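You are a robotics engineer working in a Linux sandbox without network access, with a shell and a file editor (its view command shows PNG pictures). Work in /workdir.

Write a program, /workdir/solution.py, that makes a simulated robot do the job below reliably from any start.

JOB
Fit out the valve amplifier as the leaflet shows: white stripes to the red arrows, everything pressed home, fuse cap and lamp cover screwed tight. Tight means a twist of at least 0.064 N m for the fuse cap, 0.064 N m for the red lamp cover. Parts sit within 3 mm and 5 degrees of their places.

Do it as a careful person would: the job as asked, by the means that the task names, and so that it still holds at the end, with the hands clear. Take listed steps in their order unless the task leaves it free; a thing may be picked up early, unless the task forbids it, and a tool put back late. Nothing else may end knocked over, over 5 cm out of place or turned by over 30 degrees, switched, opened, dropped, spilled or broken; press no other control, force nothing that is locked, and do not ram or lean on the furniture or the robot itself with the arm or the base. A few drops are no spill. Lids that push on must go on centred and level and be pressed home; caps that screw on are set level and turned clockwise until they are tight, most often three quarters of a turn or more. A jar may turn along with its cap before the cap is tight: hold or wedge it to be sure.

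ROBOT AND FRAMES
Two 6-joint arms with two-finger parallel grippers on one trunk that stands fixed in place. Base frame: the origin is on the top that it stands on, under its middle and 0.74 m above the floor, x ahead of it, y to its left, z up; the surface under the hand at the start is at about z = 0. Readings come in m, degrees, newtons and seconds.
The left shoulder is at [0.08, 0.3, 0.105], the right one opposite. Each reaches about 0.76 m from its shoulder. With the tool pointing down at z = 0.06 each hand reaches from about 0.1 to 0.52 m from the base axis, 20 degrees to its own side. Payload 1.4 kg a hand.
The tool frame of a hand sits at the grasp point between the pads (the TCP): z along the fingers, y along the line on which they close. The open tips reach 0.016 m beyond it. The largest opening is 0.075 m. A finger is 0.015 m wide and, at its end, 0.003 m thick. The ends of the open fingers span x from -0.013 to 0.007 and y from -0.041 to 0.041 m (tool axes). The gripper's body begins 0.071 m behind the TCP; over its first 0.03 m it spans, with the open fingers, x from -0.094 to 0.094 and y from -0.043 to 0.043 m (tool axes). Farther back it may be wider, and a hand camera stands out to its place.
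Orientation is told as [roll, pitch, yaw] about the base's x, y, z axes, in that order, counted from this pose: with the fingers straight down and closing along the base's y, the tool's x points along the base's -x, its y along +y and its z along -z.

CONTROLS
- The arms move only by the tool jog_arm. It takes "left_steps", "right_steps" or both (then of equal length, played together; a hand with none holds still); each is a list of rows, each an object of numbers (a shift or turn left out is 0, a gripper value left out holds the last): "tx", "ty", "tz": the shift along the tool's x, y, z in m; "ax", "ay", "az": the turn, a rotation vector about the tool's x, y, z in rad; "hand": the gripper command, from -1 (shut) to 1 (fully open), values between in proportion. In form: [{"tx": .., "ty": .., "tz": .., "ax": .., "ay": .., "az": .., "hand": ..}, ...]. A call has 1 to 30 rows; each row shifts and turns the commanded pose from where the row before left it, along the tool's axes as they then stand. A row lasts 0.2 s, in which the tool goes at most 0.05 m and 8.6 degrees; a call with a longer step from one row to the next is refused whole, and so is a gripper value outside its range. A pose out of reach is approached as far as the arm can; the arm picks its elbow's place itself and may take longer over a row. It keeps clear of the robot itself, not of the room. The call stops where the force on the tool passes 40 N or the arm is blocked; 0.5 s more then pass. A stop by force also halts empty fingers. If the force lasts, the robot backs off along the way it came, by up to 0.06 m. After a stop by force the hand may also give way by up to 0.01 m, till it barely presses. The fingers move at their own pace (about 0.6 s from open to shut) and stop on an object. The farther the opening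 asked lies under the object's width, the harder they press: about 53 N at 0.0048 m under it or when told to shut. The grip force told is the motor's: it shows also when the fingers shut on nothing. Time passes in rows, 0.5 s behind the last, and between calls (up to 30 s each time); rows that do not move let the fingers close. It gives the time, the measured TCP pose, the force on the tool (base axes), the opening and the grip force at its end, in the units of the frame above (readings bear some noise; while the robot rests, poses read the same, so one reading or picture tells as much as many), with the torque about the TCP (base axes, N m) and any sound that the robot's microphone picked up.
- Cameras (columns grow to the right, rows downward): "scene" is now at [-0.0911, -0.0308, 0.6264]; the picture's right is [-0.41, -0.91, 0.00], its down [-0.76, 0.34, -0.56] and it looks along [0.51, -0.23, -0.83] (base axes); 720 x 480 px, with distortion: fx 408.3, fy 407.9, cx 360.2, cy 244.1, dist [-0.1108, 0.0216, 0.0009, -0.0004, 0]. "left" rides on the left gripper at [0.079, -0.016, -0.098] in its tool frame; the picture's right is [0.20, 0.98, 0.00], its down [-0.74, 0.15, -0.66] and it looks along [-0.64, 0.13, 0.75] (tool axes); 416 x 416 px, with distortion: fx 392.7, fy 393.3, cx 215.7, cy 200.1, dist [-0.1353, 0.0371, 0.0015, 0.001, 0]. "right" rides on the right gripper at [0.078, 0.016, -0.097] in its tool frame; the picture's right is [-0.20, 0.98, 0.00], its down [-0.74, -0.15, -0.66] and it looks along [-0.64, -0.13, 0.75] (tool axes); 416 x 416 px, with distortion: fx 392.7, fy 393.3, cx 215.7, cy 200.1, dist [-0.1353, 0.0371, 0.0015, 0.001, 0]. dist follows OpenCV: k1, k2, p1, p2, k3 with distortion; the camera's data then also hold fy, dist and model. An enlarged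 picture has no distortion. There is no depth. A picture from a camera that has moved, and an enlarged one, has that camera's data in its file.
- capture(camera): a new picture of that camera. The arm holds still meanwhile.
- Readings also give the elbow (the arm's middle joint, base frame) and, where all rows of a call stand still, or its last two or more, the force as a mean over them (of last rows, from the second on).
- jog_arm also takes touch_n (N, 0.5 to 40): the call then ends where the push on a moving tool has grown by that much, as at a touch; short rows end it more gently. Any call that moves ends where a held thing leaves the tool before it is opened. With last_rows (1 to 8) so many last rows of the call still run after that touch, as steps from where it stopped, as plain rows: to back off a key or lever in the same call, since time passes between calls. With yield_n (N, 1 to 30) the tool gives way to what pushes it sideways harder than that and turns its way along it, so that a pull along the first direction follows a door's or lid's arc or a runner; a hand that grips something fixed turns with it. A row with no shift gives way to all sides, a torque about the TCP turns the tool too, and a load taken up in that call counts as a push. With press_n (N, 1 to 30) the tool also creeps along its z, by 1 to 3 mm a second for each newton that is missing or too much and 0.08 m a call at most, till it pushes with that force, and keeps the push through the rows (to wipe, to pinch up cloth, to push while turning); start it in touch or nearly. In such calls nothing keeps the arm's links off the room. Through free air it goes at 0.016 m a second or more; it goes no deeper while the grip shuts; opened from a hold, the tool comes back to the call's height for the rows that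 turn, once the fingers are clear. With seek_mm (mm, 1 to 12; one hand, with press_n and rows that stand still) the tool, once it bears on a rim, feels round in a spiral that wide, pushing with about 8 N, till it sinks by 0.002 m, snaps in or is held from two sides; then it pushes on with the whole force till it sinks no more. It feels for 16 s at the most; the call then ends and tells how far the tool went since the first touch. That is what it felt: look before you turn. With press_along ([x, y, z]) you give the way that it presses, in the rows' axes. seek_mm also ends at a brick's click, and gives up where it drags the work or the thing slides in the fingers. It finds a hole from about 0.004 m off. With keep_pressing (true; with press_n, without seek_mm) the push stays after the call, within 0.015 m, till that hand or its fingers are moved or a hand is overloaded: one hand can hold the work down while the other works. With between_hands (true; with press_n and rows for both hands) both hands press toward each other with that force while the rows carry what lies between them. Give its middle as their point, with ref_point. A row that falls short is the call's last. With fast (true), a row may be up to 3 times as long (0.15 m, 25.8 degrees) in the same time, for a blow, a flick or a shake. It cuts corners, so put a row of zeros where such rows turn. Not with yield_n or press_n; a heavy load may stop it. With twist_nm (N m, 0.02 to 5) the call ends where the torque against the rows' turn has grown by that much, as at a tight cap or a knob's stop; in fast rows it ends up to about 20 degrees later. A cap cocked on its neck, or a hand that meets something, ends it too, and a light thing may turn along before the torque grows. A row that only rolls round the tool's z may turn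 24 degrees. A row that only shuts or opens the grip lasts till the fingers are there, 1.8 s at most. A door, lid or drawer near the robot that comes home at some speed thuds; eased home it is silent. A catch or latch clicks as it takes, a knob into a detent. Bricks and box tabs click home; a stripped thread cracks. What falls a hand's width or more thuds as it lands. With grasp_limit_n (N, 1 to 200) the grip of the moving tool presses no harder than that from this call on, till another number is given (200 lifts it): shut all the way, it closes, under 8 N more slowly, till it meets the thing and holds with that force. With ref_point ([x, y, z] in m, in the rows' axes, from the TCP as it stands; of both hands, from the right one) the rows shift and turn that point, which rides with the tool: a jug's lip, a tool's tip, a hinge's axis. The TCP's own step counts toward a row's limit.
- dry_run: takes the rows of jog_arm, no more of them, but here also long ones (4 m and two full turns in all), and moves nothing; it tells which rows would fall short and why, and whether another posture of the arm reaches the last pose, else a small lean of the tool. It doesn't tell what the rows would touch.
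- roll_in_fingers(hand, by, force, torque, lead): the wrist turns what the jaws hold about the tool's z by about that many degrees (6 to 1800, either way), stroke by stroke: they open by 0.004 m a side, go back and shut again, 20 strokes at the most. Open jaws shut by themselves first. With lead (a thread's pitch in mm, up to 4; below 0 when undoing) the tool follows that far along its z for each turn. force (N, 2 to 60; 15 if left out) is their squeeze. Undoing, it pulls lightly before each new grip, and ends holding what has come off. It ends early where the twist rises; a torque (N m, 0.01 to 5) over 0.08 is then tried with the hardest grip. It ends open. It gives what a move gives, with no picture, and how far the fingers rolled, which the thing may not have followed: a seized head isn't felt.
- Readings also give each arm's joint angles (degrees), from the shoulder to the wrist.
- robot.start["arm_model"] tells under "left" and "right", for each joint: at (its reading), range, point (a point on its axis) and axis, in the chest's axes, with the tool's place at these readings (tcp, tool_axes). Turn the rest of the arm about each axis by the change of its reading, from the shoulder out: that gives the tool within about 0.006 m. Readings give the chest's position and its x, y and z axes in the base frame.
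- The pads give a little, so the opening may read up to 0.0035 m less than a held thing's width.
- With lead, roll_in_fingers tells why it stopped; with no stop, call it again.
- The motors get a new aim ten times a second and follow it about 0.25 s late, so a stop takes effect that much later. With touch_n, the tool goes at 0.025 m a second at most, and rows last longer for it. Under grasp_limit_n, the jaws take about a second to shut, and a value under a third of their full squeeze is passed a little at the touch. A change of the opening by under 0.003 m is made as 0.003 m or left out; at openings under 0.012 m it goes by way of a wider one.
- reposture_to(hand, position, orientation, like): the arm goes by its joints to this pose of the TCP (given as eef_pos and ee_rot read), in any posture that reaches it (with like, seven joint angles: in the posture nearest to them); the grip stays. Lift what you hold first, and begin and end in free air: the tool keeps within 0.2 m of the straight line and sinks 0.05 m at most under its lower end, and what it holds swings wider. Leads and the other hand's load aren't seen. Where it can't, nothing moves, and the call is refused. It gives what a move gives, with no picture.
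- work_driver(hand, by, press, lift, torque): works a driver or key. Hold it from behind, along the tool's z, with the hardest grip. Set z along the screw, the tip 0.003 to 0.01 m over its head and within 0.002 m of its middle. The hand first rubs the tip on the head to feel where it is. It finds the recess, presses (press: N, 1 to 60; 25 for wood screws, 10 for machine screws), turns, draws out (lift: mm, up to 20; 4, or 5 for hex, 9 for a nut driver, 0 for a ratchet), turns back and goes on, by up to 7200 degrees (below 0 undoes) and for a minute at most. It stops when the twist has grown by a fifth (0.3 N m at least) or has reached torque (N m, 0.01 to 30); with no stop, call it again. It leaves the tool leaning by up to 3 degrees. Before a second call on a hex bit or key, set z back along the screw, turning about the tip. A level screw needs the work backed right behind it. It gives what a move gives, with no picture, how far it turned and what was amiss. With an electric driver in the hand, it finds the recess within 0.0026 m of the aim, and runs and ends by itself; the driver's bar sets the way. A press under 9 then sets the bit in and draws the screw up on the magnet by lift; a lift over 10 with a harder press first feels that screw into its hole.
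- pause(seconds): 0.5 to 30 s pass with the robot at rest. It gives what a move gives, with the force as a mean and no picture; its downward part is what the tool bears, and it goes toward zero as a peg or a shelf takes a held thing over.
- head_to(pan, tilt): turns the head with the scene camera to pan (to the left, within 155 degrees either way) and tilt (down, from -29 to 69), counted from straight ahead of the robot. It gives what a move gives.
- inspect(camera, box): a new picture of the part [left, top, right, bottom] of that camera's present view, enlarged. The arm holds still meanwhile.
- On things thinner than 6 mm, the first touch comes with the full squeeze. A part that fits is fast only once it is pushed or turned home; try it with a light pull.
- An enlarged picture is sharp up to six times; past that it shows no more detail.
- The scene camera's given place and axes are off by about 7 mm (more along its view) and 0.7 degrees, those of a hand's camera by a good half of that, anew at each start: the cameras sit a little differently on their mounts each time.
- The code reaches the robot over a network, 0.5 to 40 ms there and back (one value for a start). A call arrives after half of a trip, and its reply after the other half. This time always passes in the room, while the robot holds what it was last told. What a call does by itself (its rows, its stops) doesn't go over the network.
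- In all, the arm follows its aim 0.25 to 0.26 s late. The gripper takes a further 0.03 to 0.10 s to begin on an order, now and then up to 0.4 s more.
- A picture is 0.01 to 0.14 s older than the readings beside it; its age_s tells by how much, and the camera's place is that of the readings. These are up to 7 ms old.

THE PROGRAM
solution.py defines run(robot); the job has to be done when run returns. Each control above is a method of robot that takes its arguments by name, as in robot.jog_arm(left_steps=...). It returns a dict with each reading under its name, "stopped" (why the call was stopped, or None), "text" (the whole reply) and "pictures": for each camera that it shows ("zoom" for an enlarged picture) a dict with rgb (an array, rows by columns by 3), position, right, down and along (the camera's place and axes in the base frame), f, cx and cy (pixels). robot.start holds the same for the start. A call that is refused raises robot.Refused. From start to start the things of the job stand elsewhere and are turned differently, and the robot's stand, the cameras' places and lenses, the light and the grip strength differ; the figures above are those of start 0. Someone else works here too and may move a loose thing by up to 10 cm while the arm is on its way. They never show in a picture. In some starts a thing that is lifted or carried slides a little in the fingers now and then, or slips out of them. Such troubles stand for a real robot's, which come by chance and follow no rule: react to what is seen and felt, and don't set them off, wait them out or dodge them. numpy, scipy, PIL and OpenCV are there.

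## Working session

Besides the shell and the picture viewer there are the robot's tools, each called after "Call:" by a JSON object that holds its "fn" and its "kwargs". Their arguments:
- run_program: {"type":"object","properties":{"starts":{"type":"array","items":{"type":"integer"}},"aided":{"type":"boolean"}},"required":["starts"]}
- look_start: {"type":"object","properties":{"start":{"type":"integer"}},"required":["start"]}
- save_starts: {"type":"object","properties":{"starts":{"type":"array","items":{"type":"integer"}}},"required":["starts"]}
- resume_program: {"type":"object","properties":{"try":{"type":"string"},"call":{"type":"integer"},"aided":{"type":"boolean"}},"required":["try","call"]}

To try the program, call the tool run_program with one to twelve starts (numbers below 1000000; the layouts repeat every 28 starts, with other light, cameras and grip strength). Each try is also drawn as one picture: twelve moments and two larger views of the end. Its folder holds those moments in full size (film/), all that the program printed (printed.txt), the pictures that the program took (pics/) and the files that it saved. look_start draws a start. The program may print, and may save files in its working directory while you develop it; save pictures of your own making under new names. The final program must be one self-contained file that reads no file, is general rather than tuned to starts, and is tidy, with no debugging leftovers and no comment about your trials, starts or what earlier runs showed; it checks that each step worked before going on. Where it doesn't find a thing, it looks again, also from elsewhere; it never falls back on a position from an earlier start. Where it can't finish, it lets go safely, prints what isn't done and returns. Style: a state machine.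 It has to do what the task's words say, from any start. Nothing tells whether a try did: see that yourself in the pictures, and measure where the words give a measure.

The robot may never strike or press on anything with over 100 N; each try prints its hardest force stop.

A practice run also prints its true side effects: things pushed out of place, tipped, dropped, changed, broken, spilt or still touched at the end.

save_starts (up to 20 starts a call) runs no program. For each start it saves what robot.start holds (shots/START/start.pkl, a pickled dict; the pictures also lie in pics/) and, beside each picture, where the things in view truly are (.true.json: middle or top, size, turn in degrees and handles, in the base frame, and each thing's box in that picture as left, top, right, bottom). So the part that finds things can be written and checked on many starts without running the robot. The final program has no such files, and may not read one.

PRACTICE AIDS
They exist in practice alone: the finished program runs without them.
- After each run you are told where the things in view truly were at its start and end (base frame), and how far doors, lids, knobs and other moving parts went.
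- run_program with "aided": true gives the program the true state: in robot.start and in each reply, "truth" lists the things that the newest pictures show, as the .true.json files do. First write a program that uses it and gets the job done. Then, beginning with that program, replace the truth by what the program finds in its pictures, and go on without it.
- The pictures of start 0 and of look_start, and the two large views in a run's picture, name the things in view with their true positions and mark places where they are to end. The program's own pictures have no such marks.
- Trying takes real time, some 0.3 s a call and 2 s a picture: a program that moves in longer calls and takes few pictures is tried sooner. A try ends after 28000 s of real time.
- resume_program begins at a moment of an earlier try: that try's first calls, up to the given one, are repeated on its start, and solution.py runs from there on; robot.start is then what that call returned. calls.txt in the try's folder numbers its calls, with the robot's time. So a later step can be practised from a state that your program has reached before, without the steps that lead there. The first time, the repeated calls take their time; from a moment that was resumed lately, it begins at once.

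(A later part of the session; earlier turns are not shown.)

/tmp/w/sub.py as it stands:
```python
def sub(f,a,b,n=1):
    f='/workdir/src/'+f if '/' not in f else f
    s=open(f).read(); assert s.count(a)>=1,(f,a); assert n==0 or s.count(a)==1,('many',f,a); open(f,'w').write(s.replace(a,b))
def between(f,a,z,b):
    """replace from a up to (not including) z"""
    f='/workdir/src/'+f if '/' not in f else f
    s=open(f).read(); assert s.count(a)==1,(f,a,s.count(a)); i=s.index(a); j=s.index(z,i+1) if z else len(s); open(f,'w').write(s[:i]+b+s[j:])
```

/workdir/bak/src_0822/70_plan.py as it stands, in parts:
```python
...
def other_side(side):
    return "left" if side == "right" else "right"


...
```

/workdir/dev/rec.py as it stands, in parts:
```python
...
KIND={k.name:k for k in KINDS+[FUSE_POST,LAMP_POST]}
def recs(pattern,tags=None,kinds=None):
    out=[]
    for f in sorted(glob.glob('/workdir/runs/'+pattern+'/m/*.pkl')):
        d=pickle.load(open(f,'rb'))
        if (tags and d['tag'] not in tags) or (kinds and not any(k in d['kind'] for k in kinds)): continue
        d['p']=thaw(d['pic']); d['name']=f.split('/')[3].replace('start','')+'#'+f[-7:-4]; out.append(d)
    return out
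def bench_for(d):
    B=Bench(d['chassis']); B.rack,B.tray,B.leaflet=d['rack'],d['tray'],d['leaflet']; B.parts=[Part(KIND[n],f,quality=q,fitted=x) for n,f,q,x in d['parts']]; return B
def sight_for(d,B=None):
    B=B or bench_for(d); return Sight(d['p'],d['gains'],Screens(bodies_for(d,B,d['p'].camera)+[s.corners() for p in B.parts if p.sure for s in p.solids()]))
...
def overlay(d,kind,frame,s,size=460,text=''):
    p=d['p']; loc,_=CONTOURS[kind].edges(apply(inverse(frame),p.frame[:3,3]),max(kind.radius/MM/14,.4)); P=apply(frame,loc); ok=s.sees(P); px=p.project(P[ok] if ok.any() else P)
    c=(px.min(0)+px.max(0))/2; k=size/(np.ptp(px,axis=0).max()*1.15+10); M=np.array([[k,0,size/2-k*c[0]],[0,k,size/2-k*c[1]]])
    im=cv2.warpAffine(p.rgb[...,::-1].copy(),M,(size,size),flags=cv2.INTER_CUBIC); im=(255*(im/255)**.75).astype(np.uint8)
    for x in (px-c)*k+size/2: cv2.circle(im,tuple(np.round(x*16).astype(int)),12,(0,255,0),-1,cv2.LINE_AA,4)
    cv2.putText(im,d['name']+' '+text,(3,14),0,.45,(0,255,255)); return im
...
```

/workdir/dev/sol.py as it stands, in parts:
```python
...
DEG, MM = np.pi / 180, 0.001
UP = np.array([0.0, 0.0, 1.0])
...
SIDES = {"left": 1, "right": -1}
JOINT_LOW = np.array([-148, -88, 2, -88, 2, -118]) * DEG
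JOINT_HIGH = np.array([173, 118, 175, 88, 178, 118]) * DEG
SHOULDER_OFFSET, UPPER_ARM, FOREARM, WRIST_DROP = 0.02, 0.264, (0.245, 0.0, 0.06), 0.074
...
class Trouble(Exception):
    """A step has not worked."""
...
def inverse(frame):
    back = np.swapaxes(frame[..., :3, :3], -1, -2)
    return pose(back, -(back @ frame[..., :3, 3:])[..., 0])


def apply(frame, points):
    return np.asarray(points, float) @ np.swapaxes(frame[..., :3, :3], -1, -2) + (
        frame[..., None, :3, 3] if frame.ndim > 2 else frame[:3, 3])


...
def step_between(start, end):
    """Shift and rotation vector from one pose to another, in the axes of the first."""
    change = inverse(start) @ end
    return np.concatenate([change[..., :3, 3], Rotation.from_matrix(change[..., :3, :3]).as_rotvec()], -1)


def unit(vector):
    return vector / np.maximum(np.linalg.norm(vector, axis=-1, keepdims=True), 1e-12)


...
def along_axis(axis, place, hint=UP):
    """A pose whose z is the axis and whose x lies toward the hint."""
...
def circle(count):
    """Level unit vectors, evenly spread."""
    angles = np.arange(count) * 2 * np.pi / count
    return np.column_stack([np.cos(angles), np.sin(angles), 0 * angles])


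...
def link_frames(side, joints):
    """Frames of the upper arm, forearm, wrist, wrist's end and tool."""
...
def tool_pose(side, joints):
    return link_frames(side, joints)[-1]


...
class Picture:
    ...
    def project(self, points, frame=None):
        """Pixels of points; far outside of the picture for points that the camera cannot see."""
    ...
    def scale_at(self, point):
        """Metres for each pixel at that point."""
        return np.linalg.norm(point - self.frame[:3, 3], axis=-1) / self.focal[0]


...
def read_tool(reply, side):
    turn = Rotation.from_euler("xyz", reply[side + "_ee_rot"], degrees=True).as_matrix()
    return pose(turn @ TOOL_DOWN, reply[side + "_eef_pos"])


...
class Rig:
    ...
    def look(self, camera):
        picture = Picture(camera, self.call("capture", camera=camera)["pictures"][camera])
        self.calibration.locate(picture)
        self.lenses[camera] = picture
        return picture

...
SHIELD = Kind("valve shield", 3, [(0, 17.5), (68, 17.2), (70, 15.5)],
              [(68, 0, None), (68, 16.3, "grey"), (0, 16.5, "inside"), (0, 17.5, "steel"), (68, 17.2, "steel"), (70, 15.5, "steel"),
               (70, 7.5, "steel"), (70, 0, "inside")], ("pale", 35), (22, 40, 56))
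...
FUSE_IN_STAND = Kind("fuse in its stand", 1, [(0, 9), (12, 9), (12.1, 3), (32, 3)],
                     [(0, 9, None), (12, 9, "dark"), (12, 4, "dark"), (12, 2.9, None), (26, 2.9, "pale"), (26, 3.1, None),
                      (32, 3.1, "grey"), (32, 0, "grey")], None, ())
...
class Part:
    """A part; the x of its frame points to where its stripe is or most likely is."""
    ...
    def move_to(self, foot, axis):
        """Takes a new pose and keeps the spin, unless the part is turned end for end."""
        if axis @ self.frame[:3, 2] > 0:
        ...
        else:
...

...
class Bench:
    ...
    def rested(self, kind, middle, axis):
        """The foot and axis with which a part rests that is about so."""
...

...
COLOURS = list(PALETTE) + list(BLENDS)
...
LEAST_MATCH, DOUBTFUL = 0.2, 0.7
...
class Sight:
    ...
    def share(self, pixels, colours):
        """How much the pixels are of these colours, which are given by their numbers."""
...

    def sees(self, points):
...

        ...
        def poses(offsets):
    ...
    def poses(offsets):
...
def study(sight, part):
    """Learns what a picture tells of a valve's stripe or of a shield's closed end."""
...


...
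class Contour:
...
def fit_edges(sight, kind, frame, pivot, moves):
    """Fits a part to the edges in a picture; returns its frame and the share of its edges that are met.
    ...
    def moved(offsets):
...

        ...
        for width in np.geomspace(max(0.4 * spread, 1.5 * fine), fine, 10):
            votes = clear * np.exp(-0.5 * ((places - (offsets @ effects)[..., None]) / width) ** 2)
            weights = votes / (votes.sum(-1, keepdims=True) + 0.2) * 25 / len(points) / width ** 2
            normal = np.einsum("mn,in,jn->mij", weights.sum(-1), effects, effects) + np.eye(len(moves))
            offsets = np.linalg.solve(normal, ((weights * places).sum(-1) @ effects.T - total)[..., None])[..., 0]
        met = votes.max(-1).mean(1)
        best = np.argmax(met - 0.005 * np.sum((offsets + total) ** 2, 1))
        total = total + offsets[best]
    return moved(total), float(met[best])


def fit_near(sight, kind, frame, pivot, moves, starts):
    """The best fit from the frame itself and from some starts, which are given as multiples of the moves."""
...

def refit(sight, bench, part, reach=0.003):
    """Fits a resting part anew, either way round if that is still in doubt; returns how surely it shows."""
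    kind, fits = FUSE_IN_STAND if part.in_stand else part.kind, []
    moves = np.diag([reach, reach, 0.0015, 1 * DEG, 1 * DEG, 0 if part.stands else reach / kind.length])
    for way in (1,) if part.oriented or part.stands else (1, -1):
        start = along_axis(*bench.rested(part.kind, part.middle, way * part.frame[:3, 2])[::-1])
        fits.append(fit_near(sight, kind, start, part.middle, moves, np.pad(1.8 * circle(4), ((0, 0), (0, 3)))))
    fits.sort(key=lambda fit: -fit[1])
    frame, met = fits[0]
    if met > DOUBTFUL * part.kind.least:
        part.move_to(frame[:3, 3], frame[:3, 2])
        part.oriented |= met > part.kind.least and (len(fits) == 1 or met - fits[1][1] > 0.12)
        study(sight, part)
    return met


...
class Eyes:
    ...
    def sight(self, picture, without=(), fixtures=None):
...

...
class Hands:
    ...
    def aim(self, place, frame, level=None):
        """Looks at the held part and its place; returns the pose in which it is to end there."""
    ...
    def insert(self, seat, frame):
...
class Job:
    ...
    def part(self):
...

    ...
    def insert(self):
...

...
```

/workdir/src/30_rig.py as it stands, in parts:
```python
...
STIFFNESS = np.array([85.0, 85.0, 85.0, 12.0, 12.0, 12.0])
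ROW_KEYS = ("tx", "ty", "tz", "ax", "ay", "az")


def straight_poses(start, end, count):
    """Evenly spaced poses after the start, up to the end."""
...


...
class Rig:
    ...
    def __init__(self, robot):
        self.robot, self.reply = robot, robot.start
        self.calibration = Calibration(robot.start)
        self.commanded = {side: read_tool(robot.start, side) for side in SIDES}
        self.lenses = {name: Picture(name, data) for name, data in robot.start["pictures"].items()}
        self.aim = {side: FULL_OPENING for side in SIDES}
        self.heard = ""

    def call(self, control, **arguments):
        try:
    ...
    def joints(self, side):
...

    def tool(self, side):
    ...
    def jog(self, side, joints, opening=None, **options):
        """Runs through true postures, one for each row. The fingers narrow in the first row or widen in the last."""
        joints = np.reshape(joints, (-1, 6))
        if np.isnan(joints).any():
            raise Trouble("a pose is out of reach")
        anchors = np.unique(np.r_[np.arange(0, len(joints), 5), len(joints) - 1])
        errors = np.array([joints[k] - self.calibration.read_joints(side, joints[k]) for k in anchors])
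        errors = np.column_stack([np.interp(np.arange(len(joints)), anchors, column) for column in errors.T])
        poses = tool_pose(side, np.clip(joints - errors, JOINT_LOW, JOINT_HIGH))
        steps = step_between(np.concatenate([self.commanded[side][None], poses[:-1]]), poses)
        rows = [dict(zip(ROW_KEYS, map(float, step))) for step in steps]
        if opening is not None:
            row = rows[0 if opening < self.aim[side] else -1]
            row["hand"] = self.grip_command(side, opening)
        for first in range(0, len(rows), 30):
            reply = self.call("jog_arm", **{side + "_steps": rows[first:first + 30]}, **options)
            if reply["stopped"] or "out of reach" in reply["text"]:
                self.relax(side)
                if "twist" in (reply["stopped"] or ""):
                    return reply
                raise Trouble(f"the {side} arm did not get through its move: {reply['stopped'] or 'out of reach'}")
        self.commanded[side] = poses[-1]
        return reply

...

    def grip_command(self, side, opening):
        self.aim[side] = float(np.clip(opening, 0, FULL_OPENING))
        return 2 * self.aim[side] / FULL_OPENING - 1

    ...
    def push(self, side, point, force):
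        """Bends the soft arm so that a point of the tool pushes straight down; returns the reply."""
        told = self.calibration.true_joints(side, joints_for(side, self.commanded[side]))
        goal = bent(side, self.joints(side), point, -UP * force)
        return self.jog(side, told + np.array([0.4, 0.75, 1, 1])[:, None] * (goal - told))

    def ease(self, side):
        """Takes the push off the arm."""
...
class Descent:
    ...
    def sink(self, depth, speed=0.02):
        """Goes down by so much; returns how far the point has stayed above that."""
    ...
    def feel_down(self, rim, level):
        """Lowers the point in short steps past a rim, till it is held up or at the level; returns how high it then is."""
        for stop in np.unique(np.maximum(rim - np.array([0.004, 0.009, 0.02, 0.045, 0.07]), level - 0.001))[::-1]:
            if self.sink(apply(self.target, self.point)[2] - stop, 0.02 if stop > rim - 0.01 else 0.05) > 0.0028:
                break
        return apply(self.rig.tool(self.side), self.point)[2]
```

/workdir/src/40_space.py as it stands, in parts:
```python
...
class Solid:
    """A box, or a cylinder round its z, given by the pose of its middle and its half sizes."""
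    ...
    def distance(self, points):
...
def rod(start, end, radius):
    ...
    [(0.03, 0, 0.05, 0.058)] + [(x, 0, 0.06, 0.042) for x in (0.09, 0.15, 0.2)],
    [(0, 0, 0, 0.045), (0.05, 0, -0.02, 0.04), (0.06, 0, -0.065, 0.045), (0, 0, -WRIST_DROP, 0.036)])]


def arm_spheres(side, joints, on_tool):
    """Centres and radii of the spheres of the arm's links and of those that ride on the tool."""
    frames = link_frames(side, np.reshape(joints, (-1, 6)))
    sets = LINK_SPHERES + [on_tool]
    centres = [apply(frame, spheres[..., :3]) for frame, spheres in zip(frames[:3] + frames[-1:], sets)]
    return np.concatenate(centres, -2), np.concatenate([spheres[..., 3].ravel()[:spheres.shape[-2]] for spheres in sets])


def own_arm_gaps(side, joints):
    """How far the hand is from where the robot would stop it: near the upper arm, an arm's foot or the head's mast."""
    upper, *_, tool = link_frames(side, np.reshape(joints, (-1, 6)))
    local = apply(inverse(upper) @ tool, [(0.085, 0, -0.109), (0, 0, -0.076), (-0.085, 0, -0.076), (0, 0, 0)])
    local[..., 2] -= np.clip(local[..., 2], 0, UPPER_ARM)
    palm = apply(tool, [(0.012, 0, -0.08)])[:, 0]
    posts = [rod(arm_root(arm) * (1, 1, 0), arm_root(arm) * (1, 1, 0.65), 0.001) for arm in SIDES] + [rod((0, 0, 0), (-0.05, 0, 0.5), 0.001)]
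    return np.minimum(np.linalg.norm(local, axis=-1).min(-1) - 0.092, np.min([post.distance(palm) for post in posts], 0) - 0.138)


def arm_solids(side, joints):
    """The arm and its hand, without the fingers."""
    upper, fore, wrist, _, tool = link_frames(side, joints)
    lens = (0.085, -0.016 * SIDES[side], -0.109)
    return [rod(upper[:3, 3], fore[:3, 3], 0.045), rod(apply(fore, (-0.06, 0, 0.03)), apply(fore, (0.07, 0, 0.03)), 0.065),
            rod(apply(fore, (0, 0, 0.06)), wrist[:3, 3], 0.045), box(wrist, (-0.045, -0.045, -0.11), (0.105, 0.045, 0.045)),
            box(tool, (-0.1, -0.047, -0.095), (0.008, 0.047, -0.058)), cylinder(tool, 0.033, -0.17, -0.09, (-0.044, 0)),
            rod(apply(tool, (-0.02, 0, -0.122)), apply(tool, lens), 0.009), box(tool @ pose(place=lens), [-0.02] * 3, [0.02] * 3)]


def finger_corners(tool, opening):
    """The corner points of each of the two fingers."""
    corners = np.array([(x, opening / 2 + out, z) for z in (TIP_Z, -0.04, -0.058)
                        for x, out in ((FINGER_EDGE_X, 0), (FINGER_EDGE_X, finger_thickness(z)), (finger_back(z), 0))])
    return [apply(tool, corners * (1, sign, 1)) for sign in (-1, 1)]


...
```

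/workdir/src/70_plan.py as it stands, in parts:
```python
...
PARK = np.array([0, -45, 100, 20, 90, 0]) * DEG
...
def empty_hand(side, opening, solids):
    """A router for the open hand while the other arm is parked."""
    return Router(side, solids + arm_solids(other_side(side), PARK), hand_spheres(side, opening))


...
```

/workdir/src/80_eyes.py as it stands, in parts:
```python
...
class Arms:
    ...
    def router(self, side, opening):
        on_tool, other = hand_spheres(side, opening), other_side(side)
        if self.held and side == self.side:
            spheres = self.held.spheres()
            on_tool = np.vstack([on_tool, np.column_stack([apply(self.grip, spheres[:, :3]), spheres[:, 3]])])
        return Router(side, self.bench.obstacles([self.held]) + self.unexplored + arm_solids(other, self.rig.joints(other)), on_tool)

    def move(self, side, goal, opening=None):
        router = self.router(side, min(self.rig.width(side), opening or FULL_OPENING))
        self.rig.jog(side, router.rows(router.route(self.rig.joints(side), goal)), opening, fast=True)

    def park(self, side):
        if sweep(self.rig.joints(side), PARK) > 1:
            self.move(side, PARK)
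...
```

```bash
cd /workdir; cat dev/rec.py; ls runs | tail -22 | tr '\n' ' '; ls runs/02*/m/*.pkl | wc -l; du -sh runs; df -h /workdir | tail -1
```

```text
from data import *
KIND={k.name:k for k in KINDS+[FUSE_POST,LAMP_POST]}
def recs(pattern,tags=None,kinds=None):
    out=[]
    for f in sorted(glob.glob('/workdir/runs/'+pattern+'/m/*.pkl')):
        d=pickle.load(open(f,'rb'))
        if (tags and d['tag'] not in tags) or (kinds and not any(k in d['kind'] for k in kinds)): continue
        d['p']=thaw(d['pic']); d['name']=f.split('/')[3].replace('start','')+'#'+f[-7:-4]; out.append(d)
    return out
def bench_for(d):
    B=Bench(d['chassis']); B.rack,B.tray,B.leaflet=d['rack'],d['tray'],d['leaflet']; B.parts=[Part(KIND[n],f,quality=q,fitted=x) for n,f,q,x in d['parts']]; return B
def sight_for(d,B=None):
    B=B or bench_for(d); return Sight(d['p'],d['gains'],Screens(bodies_for(d,B,d['p'].camera)+[s.corners() for p in B.parts if p.sure for s in p.solids()]))
def unroll(p,frame,zr,half,res=.00008):
    """picture resampled on the plane through the axis that faces the camera"""
    F=along_axis(frame[:3,2],frame[:3,3],p.frame[:3,3]-frame[:3,3])
    z,y=np.meshgrid(np.arange(*zr,res),np.arange(-half,half,res))
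    return np.ascontiguousarray(sample(p.rgb,p.project(apply(F,np.stack([0*y,y,z],-1))))[...,::-1])
def overlay(d,kind,frame,s,size=460,text=''):
    p=d['p']; loc,_=CONTOURS[kind].edges(apply(inverse(frame),p.frame[:3,3]),max(kind.radius/MM/14,.4)); P=apply(frame,loc); ok=s.sees(P); px=p.project(P[ok] if ok.any() else P)
    c=(px.min(0)+px.max(0))/2; k=size/(np.ptp(px,axis=0).max()*1.15+10); M=np.array([[k,0,size/2-k*c[0]],[0,k,size/2-k*c[1]]])
    im=cv2.warpAffine(p.rgb[...,::-1].copy(),M,(size,size),flags=cv2.INTER_CUBIC); im=(255*(im/255)**.75).astype(np.uint8)
    for x in (px-c)*k+size/2: cv2.circle(im,tuple(np.round(x*16).astype(int)),12,(0,255,0),-1,cv2.LINE_AA,4)
    cv2.putText(im,d['name']+' '+text,(3,14),0,.45,(0,255,255)); return im
def shape_of(d):
    k=KIND[d['kind']]; return FUSE_IN_STAND if k is FUSE and abs(d['frame'][2,3]-TRAY_TOP)<.003 and d['tag']!='hand' else k
018_start5 018_start9 019_start0 019_start13 019_start17 019_start2 020_start0 020_start1 020_start24 020_start8 021_start0 021_start2 021_start24 021_start8 022_start3 022_start4 022_start5 022_start9 023_start0 023_start1 023_start2 023_start3 254
2.1G	runs
/dev/vda        252G  3.9G   78G   5% /
```

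```bash
cd /workdir; cp -r src bak/src_1200; cat > /tmp/w/ed1.py <<'EOF'
from sub import *
# ---- rig
sub('30_rig.py','''ROW_KEYS = ("tx", "ty", "tz", "ax", "ay", "az")
''','''ROW_KEYS = ("tx", "ty", "tz", "ax", "ay", "az")
ROW_LIMITS = np.array([0.049, 8.4 * DEG])
''')
sub('30_rig.py','''        self.heard = ""

''','''        self.stopped, self.heard = set(), ""

''')
between('30_rig.py','        poses = tool_pose(side, np.clip(joints - errors','    def grip_command','''        poses, limits = [self.commanded[side]], ROW_LIMITS * (3 if options.get("fast") else 1)
        for target in tool_pose(side, np.clip(joints - errors, JOINT_LOW, JOINT_HIGH)):
            sizes = np.linalg.norm(step_between(poses[-1], target).reshape(2, 3), axis=1)
            poses += list(straight_poses(poses[-1], target, 1 + int(max(sizes / limits))))
        rows = [dict(zip(ROW_KEYS, map(float, step))) for step in step_between(np.array(poses[:-1]), np.array(poses[1:]))]
        if opening is not None:
            row = rows[0 if opening < self.aim[side] else -1]
            row["hand"] = self.grip_command(side, opening)
        for first in range(0, len(rows), 30):
            reply = self.call("jog_arm", **{side + "_steps": rows[first:first + 30]}, **options)
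            if reply["stopped"] or "out of reach" in reply["text"]:
                self.commanded[side] = read_tool(reply, side)
                self.stopped.add(side)
                if not reply["stopped"]:
                    self.relax(side)
                elif "twist_nm" in options and "torque" in reply["stopped"]:
                    return reply
                raise Trouble(f"the {side} arm did not get through its move: {reply['stopped'] or 'out of reach'}")
        self.commanded[side] = poses[-1]
        return reply

    def relax(self, side):
        """After a stop, makes the pose in which the arm stands exactly its commanded one."""
        if side in self.stopped:
            self.stopped.remove(side)
            told, reply = read_tool(self.reply, side), self.reply
            self.call("reposture_to", hand=side, position=reply[side + "_eef_pos"], orientation=reply[side + "_ee_rot"])
            self.commanded[side] = told

''')
sub('30_rig.py','''        """Bends the soft arm so that a point of the tool pushes straight down; returns the reply."""''','''        """Bends the soft arm so that a point of the tool pushes straight down; returns how high the point then is."""''')
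sub('30_rig.py','''        return self.jog(side, told + np.array([0.4, 0.75, 1, 1])[:, None] * (goal - told))
''','''        self.jog(side, told + np.array([0.4, 0.75, 1, 1])[:, None] * (goal - told))
        return apply(self.tool(side), point)[2]
''')
between('30_rig.py','        for stop in np.unique(np.maximum(rim','        return apply(self.rig.tool(self.side), self.point)[2]','''        for stop in np.unique(np.maximum(rim - np.array([0.004, 0.009, 0.02, 0.045, 0.07]), level - 0.001))[::-1]:
            short = self.sink(max(apply(self.target, self.point)[2] - stop, 0), 0.02 if stop > rim - 0.01 else 0.04)
            if short > 0.0028 and self.sink(0.0025) - short > 0.0012:
                break
''')
# ---- space
between('40_space.py','def own_arm_gaps','def arm_solids','''def own_arm_gaps(side, joints):
    """How far palm, knuckles and camera are from where the robot would stop them: near the upper arm, an arm's foot or the mast."""
    upper, *_, tool = link_frames(side, np.reshape(joints, (-1, 6)))
    points = [(-0.035, 0, -0.055), (-0.01, 0, -0.08), (0.085, -0.016 * SIDES[side], -0.109)]
    least = rod((0, 0, 0), (0, 0, UPPER_ARM), 0).distance(apply(inverse(upper) @ tool, points)) - (0.11, 0, 0.062)
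    points = apply(tool, points) * (1, SIDES[side], 1)
    for bar, keep_off in KEEP_OFF:
        least = np.minimum(least, bar.distance(points) - keep_off)
    return least.min(-1)


''')
sub('40_space.py','''def arm_spheres(''','''KEEP_OFF = [(rod(start, end, 0), distances) for start, end, distances in (
    ((0.06, 0.3, 0), (0.06, 0.3, 0.105), (0.139, 0, 0.082)), ((0.06, 0.22, -0.02), (0.06, 0.38, -0.02), (0.142, 0, 0.087)),
    ((0.06, -0.3, 0), (0.06, -0.3, 0.105), (0.139, 0, 0.082)), ((0.06, -0.22, -0.02), (0.06, -0.38, -0.02), (0.142, 0.163, 0.087)),
    ((0, 0, -0.1), (0, 0, 0), (0.147, 0, 0)), ((0, 0, 0.15), (-0.1, 0, 0.57), (0, 0.095, 0)))]


def arm_spheres(''')
sub('40_space.py','''            (0, 0, -WRIST_DROP, 0.036)])]


KEEP''' if False else '''(0, 0, -WRIST_DROP, 0.036)])]


KEEP''','''(0, 0, -WRIST_DROP, 0.036)])]
KEEP''')
sub('40_space.py','''def finger_corners(''','''def idle_arm(side, joints):
    """The space that the other arm has to keep out of."""
    return [Solid(solid.frame, solid.half + 0.025, solid.is_round) for solid in arm_solids(side, joints)]


def finger_corners(''')
sub('70_plan.py','solids + arm_solids(other_side(side), PARK)','solids + idle_arm(other_side(side), PARK)')
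sub('80_eyes.py','self.unexplored + arm_solids(other, self.rig.joints(other))','self.unexplored + idle_arm(other, self.rig.joints(other))')
sub('80_eyes.py','''opening, fast=True)

    def park(''','''opening, fast=True)
        self.rig.relax(side)

    def park(''')
EOF
cd /tmp/w && python ed1.py; cd /workdir; ./build.sh dev/w_all.py; ls dev; cat dev/data.py; cd dev; export OMP_NUM_THREADS=1 OPENBLAS_NUM_THREADS=1; (python symb.py 0 2 4 6 8 10 12 14 16 18 20 22 24 26 > /tmp/w/sa.txt 2>&1 &) ; python symb.py 1 3 5 7 9 11 13 15 17 19 21 23 25 27 > /tmp/w/sb.txt 2>&1 &
```

```text
__pycache__
data.py
e1.py
e2.py
e3.py
e4.py
e5.py
e6.py
exp.py
kin0.py
layouts.pkl
rec.py
sol.py
symb.py
w_all.py
w_data.py
w_dry.py
w_slant.py
w_sub.py
why.py
wrap.py
import sys,glob,pickle,time,warnings; sys.path.insert(0,'/workdir/dev'); sys.path.insert(0,'/workdir'); warnings.simplefilter('ignore')
from sol import *
from mont import mont
np.set_printoptions(precision=1,suppress=True,linewidth=200)
def thaw(d):
    p=Picture.__new__(Picture); p.__dict__.update(d); p.rgb=cv2.imdecode(d['rgb'],1); return p
def load(i,pics=True):
    f=[f for n in (14,15,16,17) for f in glob.glob(f'/workdir/runs/0{n}_start{i}/rec.pkl')][-1]
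    D=pickle.load(open(f,'rb')); T={}
    for r in D['rec']:
        if pics: r['p']=thaw(r['pic'])
        for t in r['truth']:
            if 'centre' in t and not any(u['name']==t['name'] and np.linalg.norm(np.subtract(u['centre'],t['centre']))<.01 for u in T.values()): T[len(T)]=t
    D['truth']=list(T.values()); D['chassis']=D['rec'][-1]['chassis']; D['start']=pickle.load(open(f'/workdir/shots/{i}/start.pkl','rb'))
    return D
def true_chassis(D):
    t=[t for t in D['truth'] if t['name']=='amplifier chassis']
    if t: return flat_pose(*t[0]['centre'][:2],(t[0]['yaw']+90)*DEG)@pose(place=(-.0045,.002,0))
    return flat_pose(.3405,-.278,0)
def truths(D):
    G=D['chassis']@inverse(true_chassis(D)); out=[]
    for t in D['truth']:
        t=dict(t); t['c']=apply(G,t['centre']); t['y']=t.get('yaw',0)*DEG+heading(G[:3,0]); out.append(t)
    return out
def draw(im,p,pts,col=(0,255,0),closed=True,k=1):
    px=p.project(pts)
    if px.min()>-3000: cv2.polylines(im,[np.round((px*k+(k-1)/2)*16).astype(np.int32)],closed,col,1,cv2.LINE_AA,4)
def bgr(p,k=1): return cv2.resize(p.rgb[...,::-1].copy(),None,fx=k,fy=k,interpolation=cv2.INTER_CUBIC)
def bodies_for(r,bench,cam,fx=True):
    b=[s.corners() for s in bench.fixtures()] if fx else [s.corners() for s in bench.fixtures()[:10]]
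    for S in SIDES:
        if S!=cam: b+=[s.corners() for s in arm_solids(S,r['joints'][S])]
        b+=finger_corners(tool_pose(S,r['joints'][S]),r['width'][S])
    return b
def recalibrate(D,tiles=True):
    C=Calibration(D['start']); C.nominal_mount=D['mount']; C.state=D['state'].copy(); C.covariance=D['cov'].copy()
    R=[r for r in D['rec'] if r['p'].camera=='scene']
    if tiles:
        for r in R:
            if r['tag']=='wide': C.head_moved()
            elif r['tag']=='tile': r['n']=C.take_in(r['p'],Screens([]),.012)
    C.head_moved()
    for r in R: C.locate(r['p'])
    D['chassis']=C.chassis; return C
def scene_setup(i,tiles=True):
    D=load(i); R=[r for r in D['rec'][1:] if r['p'].camera=='scene']; recalibrate(D,tiles); B=Bench(D['chassis']); S=[]; g=np.ones(3)
    for r in R:
        sc=Screens(bodies_for(r,B,'scene',False)); h=white_balance(r['p'],B.chassis,sc); g=g if h is None else h; r['g']=h; S.append(Sight(r['p'],g,sc))
    B.rack=fit_outline(S,B.rack,board_outline(RACK_HALF,RACK_TOP),'wood'); B.tray=fit_outline(S,B.tray,board_outline(TRAY_HALF,TRAY_TOP),'wood'); B.leaflet=fit_outline(S,B.leaflet,leaflet_outline,'pale')
    for s,r in zip(S,R): s.screens=Screens(bodies_for(r,B,'scene'))
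    return D,B,[s for s,r in zip(S,R) if r['tag']=='tile'],[s for s,r in zip(S,R) if r['tag']=='wide']
```

```bash
cd /workdir; cat > /tmp/w/ed2.py <<'EOF'
from sub import *
between('65_edges.py','def refit(',None,'''def end_on(sight, part):
    """The two moves that show if a camera looks along a long part, which are shifts across its view; else None."""
    ray = unit(part.middle - sight.eye)
    if part.kind.length > 0.05 and abs(ray @ part.frame[:3, 2]) > 0.89 and sight.picture.scale_at(part.middle) < 0.0005:
        return np.pad(along_axis(ray, ray)[:3, :2].T, ((0, 0), (0, 3)))
    return None


def base_share(sight, kind, frame):
    """How much a valve's base has its own colour, as far as it is in view."""
    if not kind.stripe:
        return 1.0
    points = apply(frame, np.linspace(*kind.stripe, 4)[:, None, None] * MM * UP + 0.0143 * circle(24))
    shows = sight.sees(points) & (circle(24) @ frame[:3, :3].T @ unit(sight.eye - points.mean((0, 1))) > 0.4)
    shares = sight.share(sight.picture.project(points), COLOURS.index(kind.look[3][2]))
    return (shares[shows].sum() + 3) / (shows.sum() + 3)


def refit(sight, bench, part, reach=0.003):
    """Fits a resting part anew, either way round if that is still in doubt; returns how surely it shows."""
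    kind, fits = FUSE_IN_STAND if part.in_stand else part.kind, []
    across = end_on(sight, part) if part.examined else None
    moves = np.diag([reach, reach, 0.0015, 1 * DEG, 1 * DEG, 0 if part.stands else reach / kind.length]) if across is None else reach * across
    for way in (1,) if part.oriented or part.stands or across is not None else (1, -1):
        start = along_axis(*bench.rested(part.kind, part.middle, way * part.frame[:3, 2])[::-1])
        frame, met = fit_near(sight, kind, start, part.middle, moves, 1.8 * circle(4) @ np.eye(3, len(moves)))
        fits.append((frame, met * min(base_share(sight, kind, frame) / 0.3, 1)))
    fits.sort(key=lambda fit: -fit[1])
    frame, met = fits[0]
    if met > DOUBTFUL * part.kind.least:
        part.move_to(frame[:3, 3], frame[:3, 2])
        part.oriented |= met > part.kind.least and (len(fits) > 1 and met - fits[1][1] > 0.12 or part.stands)
        study(sight, part)
    return met


def fit_held(sight, part, tool):
    """Fits a part between the fingers, as it was or else as it has slid; returns whether it shows there."""
    kind, foot, axis = part.kind, part.frame[:3, 3], part.frame[:3, 2]
    pinch = foot + axis * ((apply(tool, (0, 0, 0.01)) - foot) @ axis)
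    ways, across, least = np.kron(np.eye(2), tool[:3, :3].T), end_on(sight, part), DOUBTFUL * kind.least
    still = np.array([0.0008, 0.0004, 0.0008, 0.7 * DEG, 1 * DEG, 0.7 * DEG])[:, None] * ways
    slid = np.array([0.003, 0.0005, 0.003, 1.5 * DEG, 5 * DEG, 1.5 * DEG])[:, None] * ways
    frame, met = fit_edges(sight, kind, part.frame, pinch, still if across is None else 0.001 * across)
    near = 1.8 * np.vstack([np.eye(6)[::2], -np.eye(6)[::2]])
    far = [(x, 0, z, 0, turn, 0) for x, z, turn in itertools.product((-3, 0, 3), (-3, 0, 3), (-4, 0, 4))]
    for starts in (near, np.array(far)):
        other, better = fit_near(sight, kind, part.frame, pinch, slid, starts)
        if better > max(met + (0.05 if across is None else 0.15), least):
            frame, met = other, better
        if met > least:
            part.move_to(frame[:3, 3], frame[:3, 2])
            break
    return met
''')
sub('65_edges.py','''    return moved(total), float(met[best])''','''    return moved(total), float(met[best]) * min(shows.mean() / 0.3, 1)''')
EOF
cd /tmp/w && python ed2.py; cd /workdir; cat src/*.py > dev/sol.py; cat > /tmp/w/v1.py <<'EOF'
import sys; sys.path.insert(0,'/workdir/dev')
from rec import *
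for d in recs('02[0-2]*',('check',)):
    B=bench_for(d); s=sight_for(d,B); k=KIND[d['kind']]
    if not k.stripe and k is not SHIELD: continue
    p=Part(k,d['prior'].copy(),examined=True,oriented=True); e=end_on(s,p) is not None
    m=refit(s,B,p,.002); old=Part(k,d['frame']); t=d['truth']
    print(d['name'],k.name[:6],'st',int(p.stands),'endon',int(e),'q %.2f base %.2f'%(m,base_share(s,k,p.frame)),'oldbase %.2f'%base_share(s,k,d['frame']),'new',(p.middle-t[0])*1000 if t else '','old',(old.middle-t[0])*1000 if t else '')
EOF
python /tmp/w/v1.py
```

```text
020_0#001 tall v st 0 endon 0 q 0.57 base 0.72 oldbase 0.72 new [-4.3  3.2  0.8] old [-4.3  3.1  0.9]
020_0#002 tall v st 0 endon 0 q 0.50 base 1.00 oldbase 1.00 new [-5.   2.7  2.8] old [-5.   2.7  2.8]
020_0#025 tall v st 1 endon 0 q 0.51 base 0.60 oldbase 0.60 new [-4.7  1.8  1.1] old [-4.7  1.8  1.1]
020_0#030 rectif st 1 endon 0 q 0.70 base 0.43 oldbase 0.43 new [-4.   1.9  1.5] old [-4.1  1.8  1.7]
020_0#031 rectif st 1 endon 0 q 0.71 base 0.49 oldbase 0.49 new [-3.9  2.9  2.2] old [-3.9  2.9  2.2]
020_0#037 tall v st 0 endon 0 q 0.53 base 0.62 oldbase 0.62 new [-3.3  1.1 -0.4] old [-3.3  1.  -0.3]
020_0#038 tall v st 0 endon 0 q 0.51 base 0.55 oldbase 0.55 new [-3.4  1.3  1.5] old [-3.4  1.3  1.5]
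020_0#043 tall v st 0 endon 0 q 0.41 base 0.84 oldbase 0.83 new [-1.2 -4.   3.5] old [-1.2 -3.9  3.7]
020_0#044 tall v st 0 endon 0 q 0.45 base 0.82 oldbase 0.82 new [-1.1 -4.3  3.6] old [-1.1 -4.2  3.6]
020_0#045 tall v st 0 endon 1 q 0.39 base 1.00 oldbase 1.00 new [-0.3 -5.2  2.1] old [-0.9 -5.3  2.2]
020_0#050 tall v st 1 endon 0 q 0.50 base 0.58 oldbase 0.58 new [-2.7  1.9  1.1] old [-2.7  1.9  1.1]
021_0#001 tall v st 0 endon 0 q 0.58 base 0.71 oldbase 0.71 new [-4.2  3.5  1. ] old [-4.2  3.5  1.1]
021_0#002 tall v st 0 endon 0 q 0.49 base 0.76 oldbase 0.76 new [-4.3  2.7  3.7] old [-4.3  2.7  3.7]
021_0#005 tall v st 0 endon 0 q 0.49 base 0.86 oldbase 0.86 new [ 0.8 -3.6  3. ] old [ 0.8 -3.5  3. ]
021_0#006 tall v st 0 endon 0 q 0.50 base 0.72 oldbase 0.72 new [ 0.6 -3.8  0.9] old [ 0.6 -3.8  0.9]
021_2#001 blue c st 0 endon 0 q 0.11 base 0.09 oldbase 0.08 new [-12.  -28.2   2. ] old [-10.1 -27.2   1.1]
021_2#002 blue c st 0 endon 0 q 0.76 base 1.00 oldbase 1.00 new [-10.6 -27.   -0.6] old [-11.6 -30.3  -0.5]
021_2#003 blue c st 0 endon 0 q 0.09 base 0.09 oldbase 0.09 new [-11.6 -30.3  -0.4] old [-11.4 -29.9  -0.2]
021_2#008 blue c st 0 endon 0 q 0.02 base 0.08 oldbase 0.08 new [-51.3  27.3   0. ] old [-51.3  27.3   0. ]
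021_2#009 blue c st 0 endon 0 q 0.48 base 0.92 oldbase 0.92 new [-1.9  3.9  2.5] old [-1.9  3.9  2.5]
021_2#010 blue c st 0 endon 0 q 0.67 base 0.85 oldbase 0.85 new [-3.6  2.7  1.8] old [-3.6  2.7  1.8]
022_5#001 short  st 0 endon 0 q 0.40 base 0.88 oldbase 0.88 new [-1.6  1.2  1.2] old [-1.8  1.3  0.9]
022_5#002 short  st 0 endon 0 q 0.53 base 0.69 oldbase 0.69 new [-0.1 -0.1 -0.3] old [ 0.  -0.2 -0.4]
022_5#003 short  st 0 endon 1 q 0.39 base 0.91 oldbase 0.85 new [-0.6  0.6 -1.4] old [0.5 5.8 0.8]
022_5#007 short  st 1 endon 0 q 0.46 base 0.75 oldbase 0.75 new [-0.3  0.4  0.3] old [-0.3  0.4  0.3]
022_5#011 short  st 0 endon 0 q 0.49 base 0.95 oldbase 0.95 new [-0.4 -0.6  1.1] old [-0.4 -0.5  1.1]
022_5#012 short  st 0 endon 0 q 0.50 base 0.80 oldbase 0.80 new [-2.9 -3.  -0.5] old [-3.1 -3.1 -0.9]
022_5#013 short  st 0 endon 0 q 0.50 base 0.75 oldbase 0.76 new [-1.2 -2.4  0.4] old [-1.1 -2.1  0.7]
022_5#014 short  st 0 endon 0 q 0.50 base 0.74 oldbase 0.74 new [-0.3 -0.9 -0.1] old [-0.3 -0.7  0.1]
022_5#015 short  st 0 endon 0 q 0.55 base 0.77 oldbase 0.77 new [-2.3 -3.2  1.5] old [-2.3 -3.2  1.5]
022_5#018 short  st 0 endon 0 q 0.52 base 0.88 oldbase 0.88 new [-0.5 -1.6  0.1] old [-0.5 -1.6  0.1]
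022_5#019 short  st 0 endon 1 q 0.37 base 1.00 oldbase 1.00 new [ 0.1  0.  -2.4] old [-1.9  3.1 -1.4]
022_9#001 valve  st 0 endon 0 q 0.79 base 1.00 oldbase 1.00 new [-1.5 -0.2 -4.7] old [-1.7 -0.3 -4.5]
022_9#002 valve  st 0 endon 1 q 0.25 base 1.00 oldbase 1.00 new [-1.7 -0.3 -4.5] old [-1.5  4.7 -3.8]
022_9#005 valve  st 1 endon 0 q 0.61 base 1.00 oldbase 1.00 new [ 2.8 -7.7  4. ] old [ 2.8 -7.7  4. ]
```

```bash
cd /workdir; cat > /tmp/w/v2.py <<'EOF'
import sys; sys.path.insert(0,'/workdir/dev')
from rec import *
ims=[]
for d in recs('022_start9',('check',))[:2]:
    B=bench_for(d); s=sight_for(d,B); k=KIND[d['kind']]
    p=Part(k,d['prior'].copy(),examined=True,oriented=True); print(d['prior'][:3,2:].T*1000,d['frame'][:3,2:].T*1000,d['truth'],B.rested(k,p.middle,p.frame[:3,2]))
    ims+=[overlay(d,k,d['prior'],s,400,'prior'),overlay(d,k,d['frame'],s,400,'old')]
cv2.imwrite('/tmp/a.png',np.hstack(ims))
EOF
rm -f /tmp/a.png; python /tmp/w/v2.py; cat /tmp/w/sa.txt /tmp/w/sb.txt | cut -c1-330
```

```text
[[-980.1 -198.2   14.4]
 [ 644.  -492.9   14. ]] [[-980.5 -195.5   19.1]
 [ 641.  -494.6   12.9]] (array([ 0.6, -0.5,  0. ]), np.float64(1.8780632818631338), 90) (array([ 0.6, -0.5,  0. ]), array([-1. , -0.2,  0. ]))
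[[-980.5 -195.5   19.1]
 [ 641.  -494.6   12.9]] [[-980.3 -195.9  -25.1]
 [ 641.2 -489.6   15.1]] (array([ 0.6, -0.5,  0. ]), np.float64(1.8780632818631338), 90) (array([ 0.6, -0.5,  0. ]), array([-1. , -0.2,  0. ]))
```

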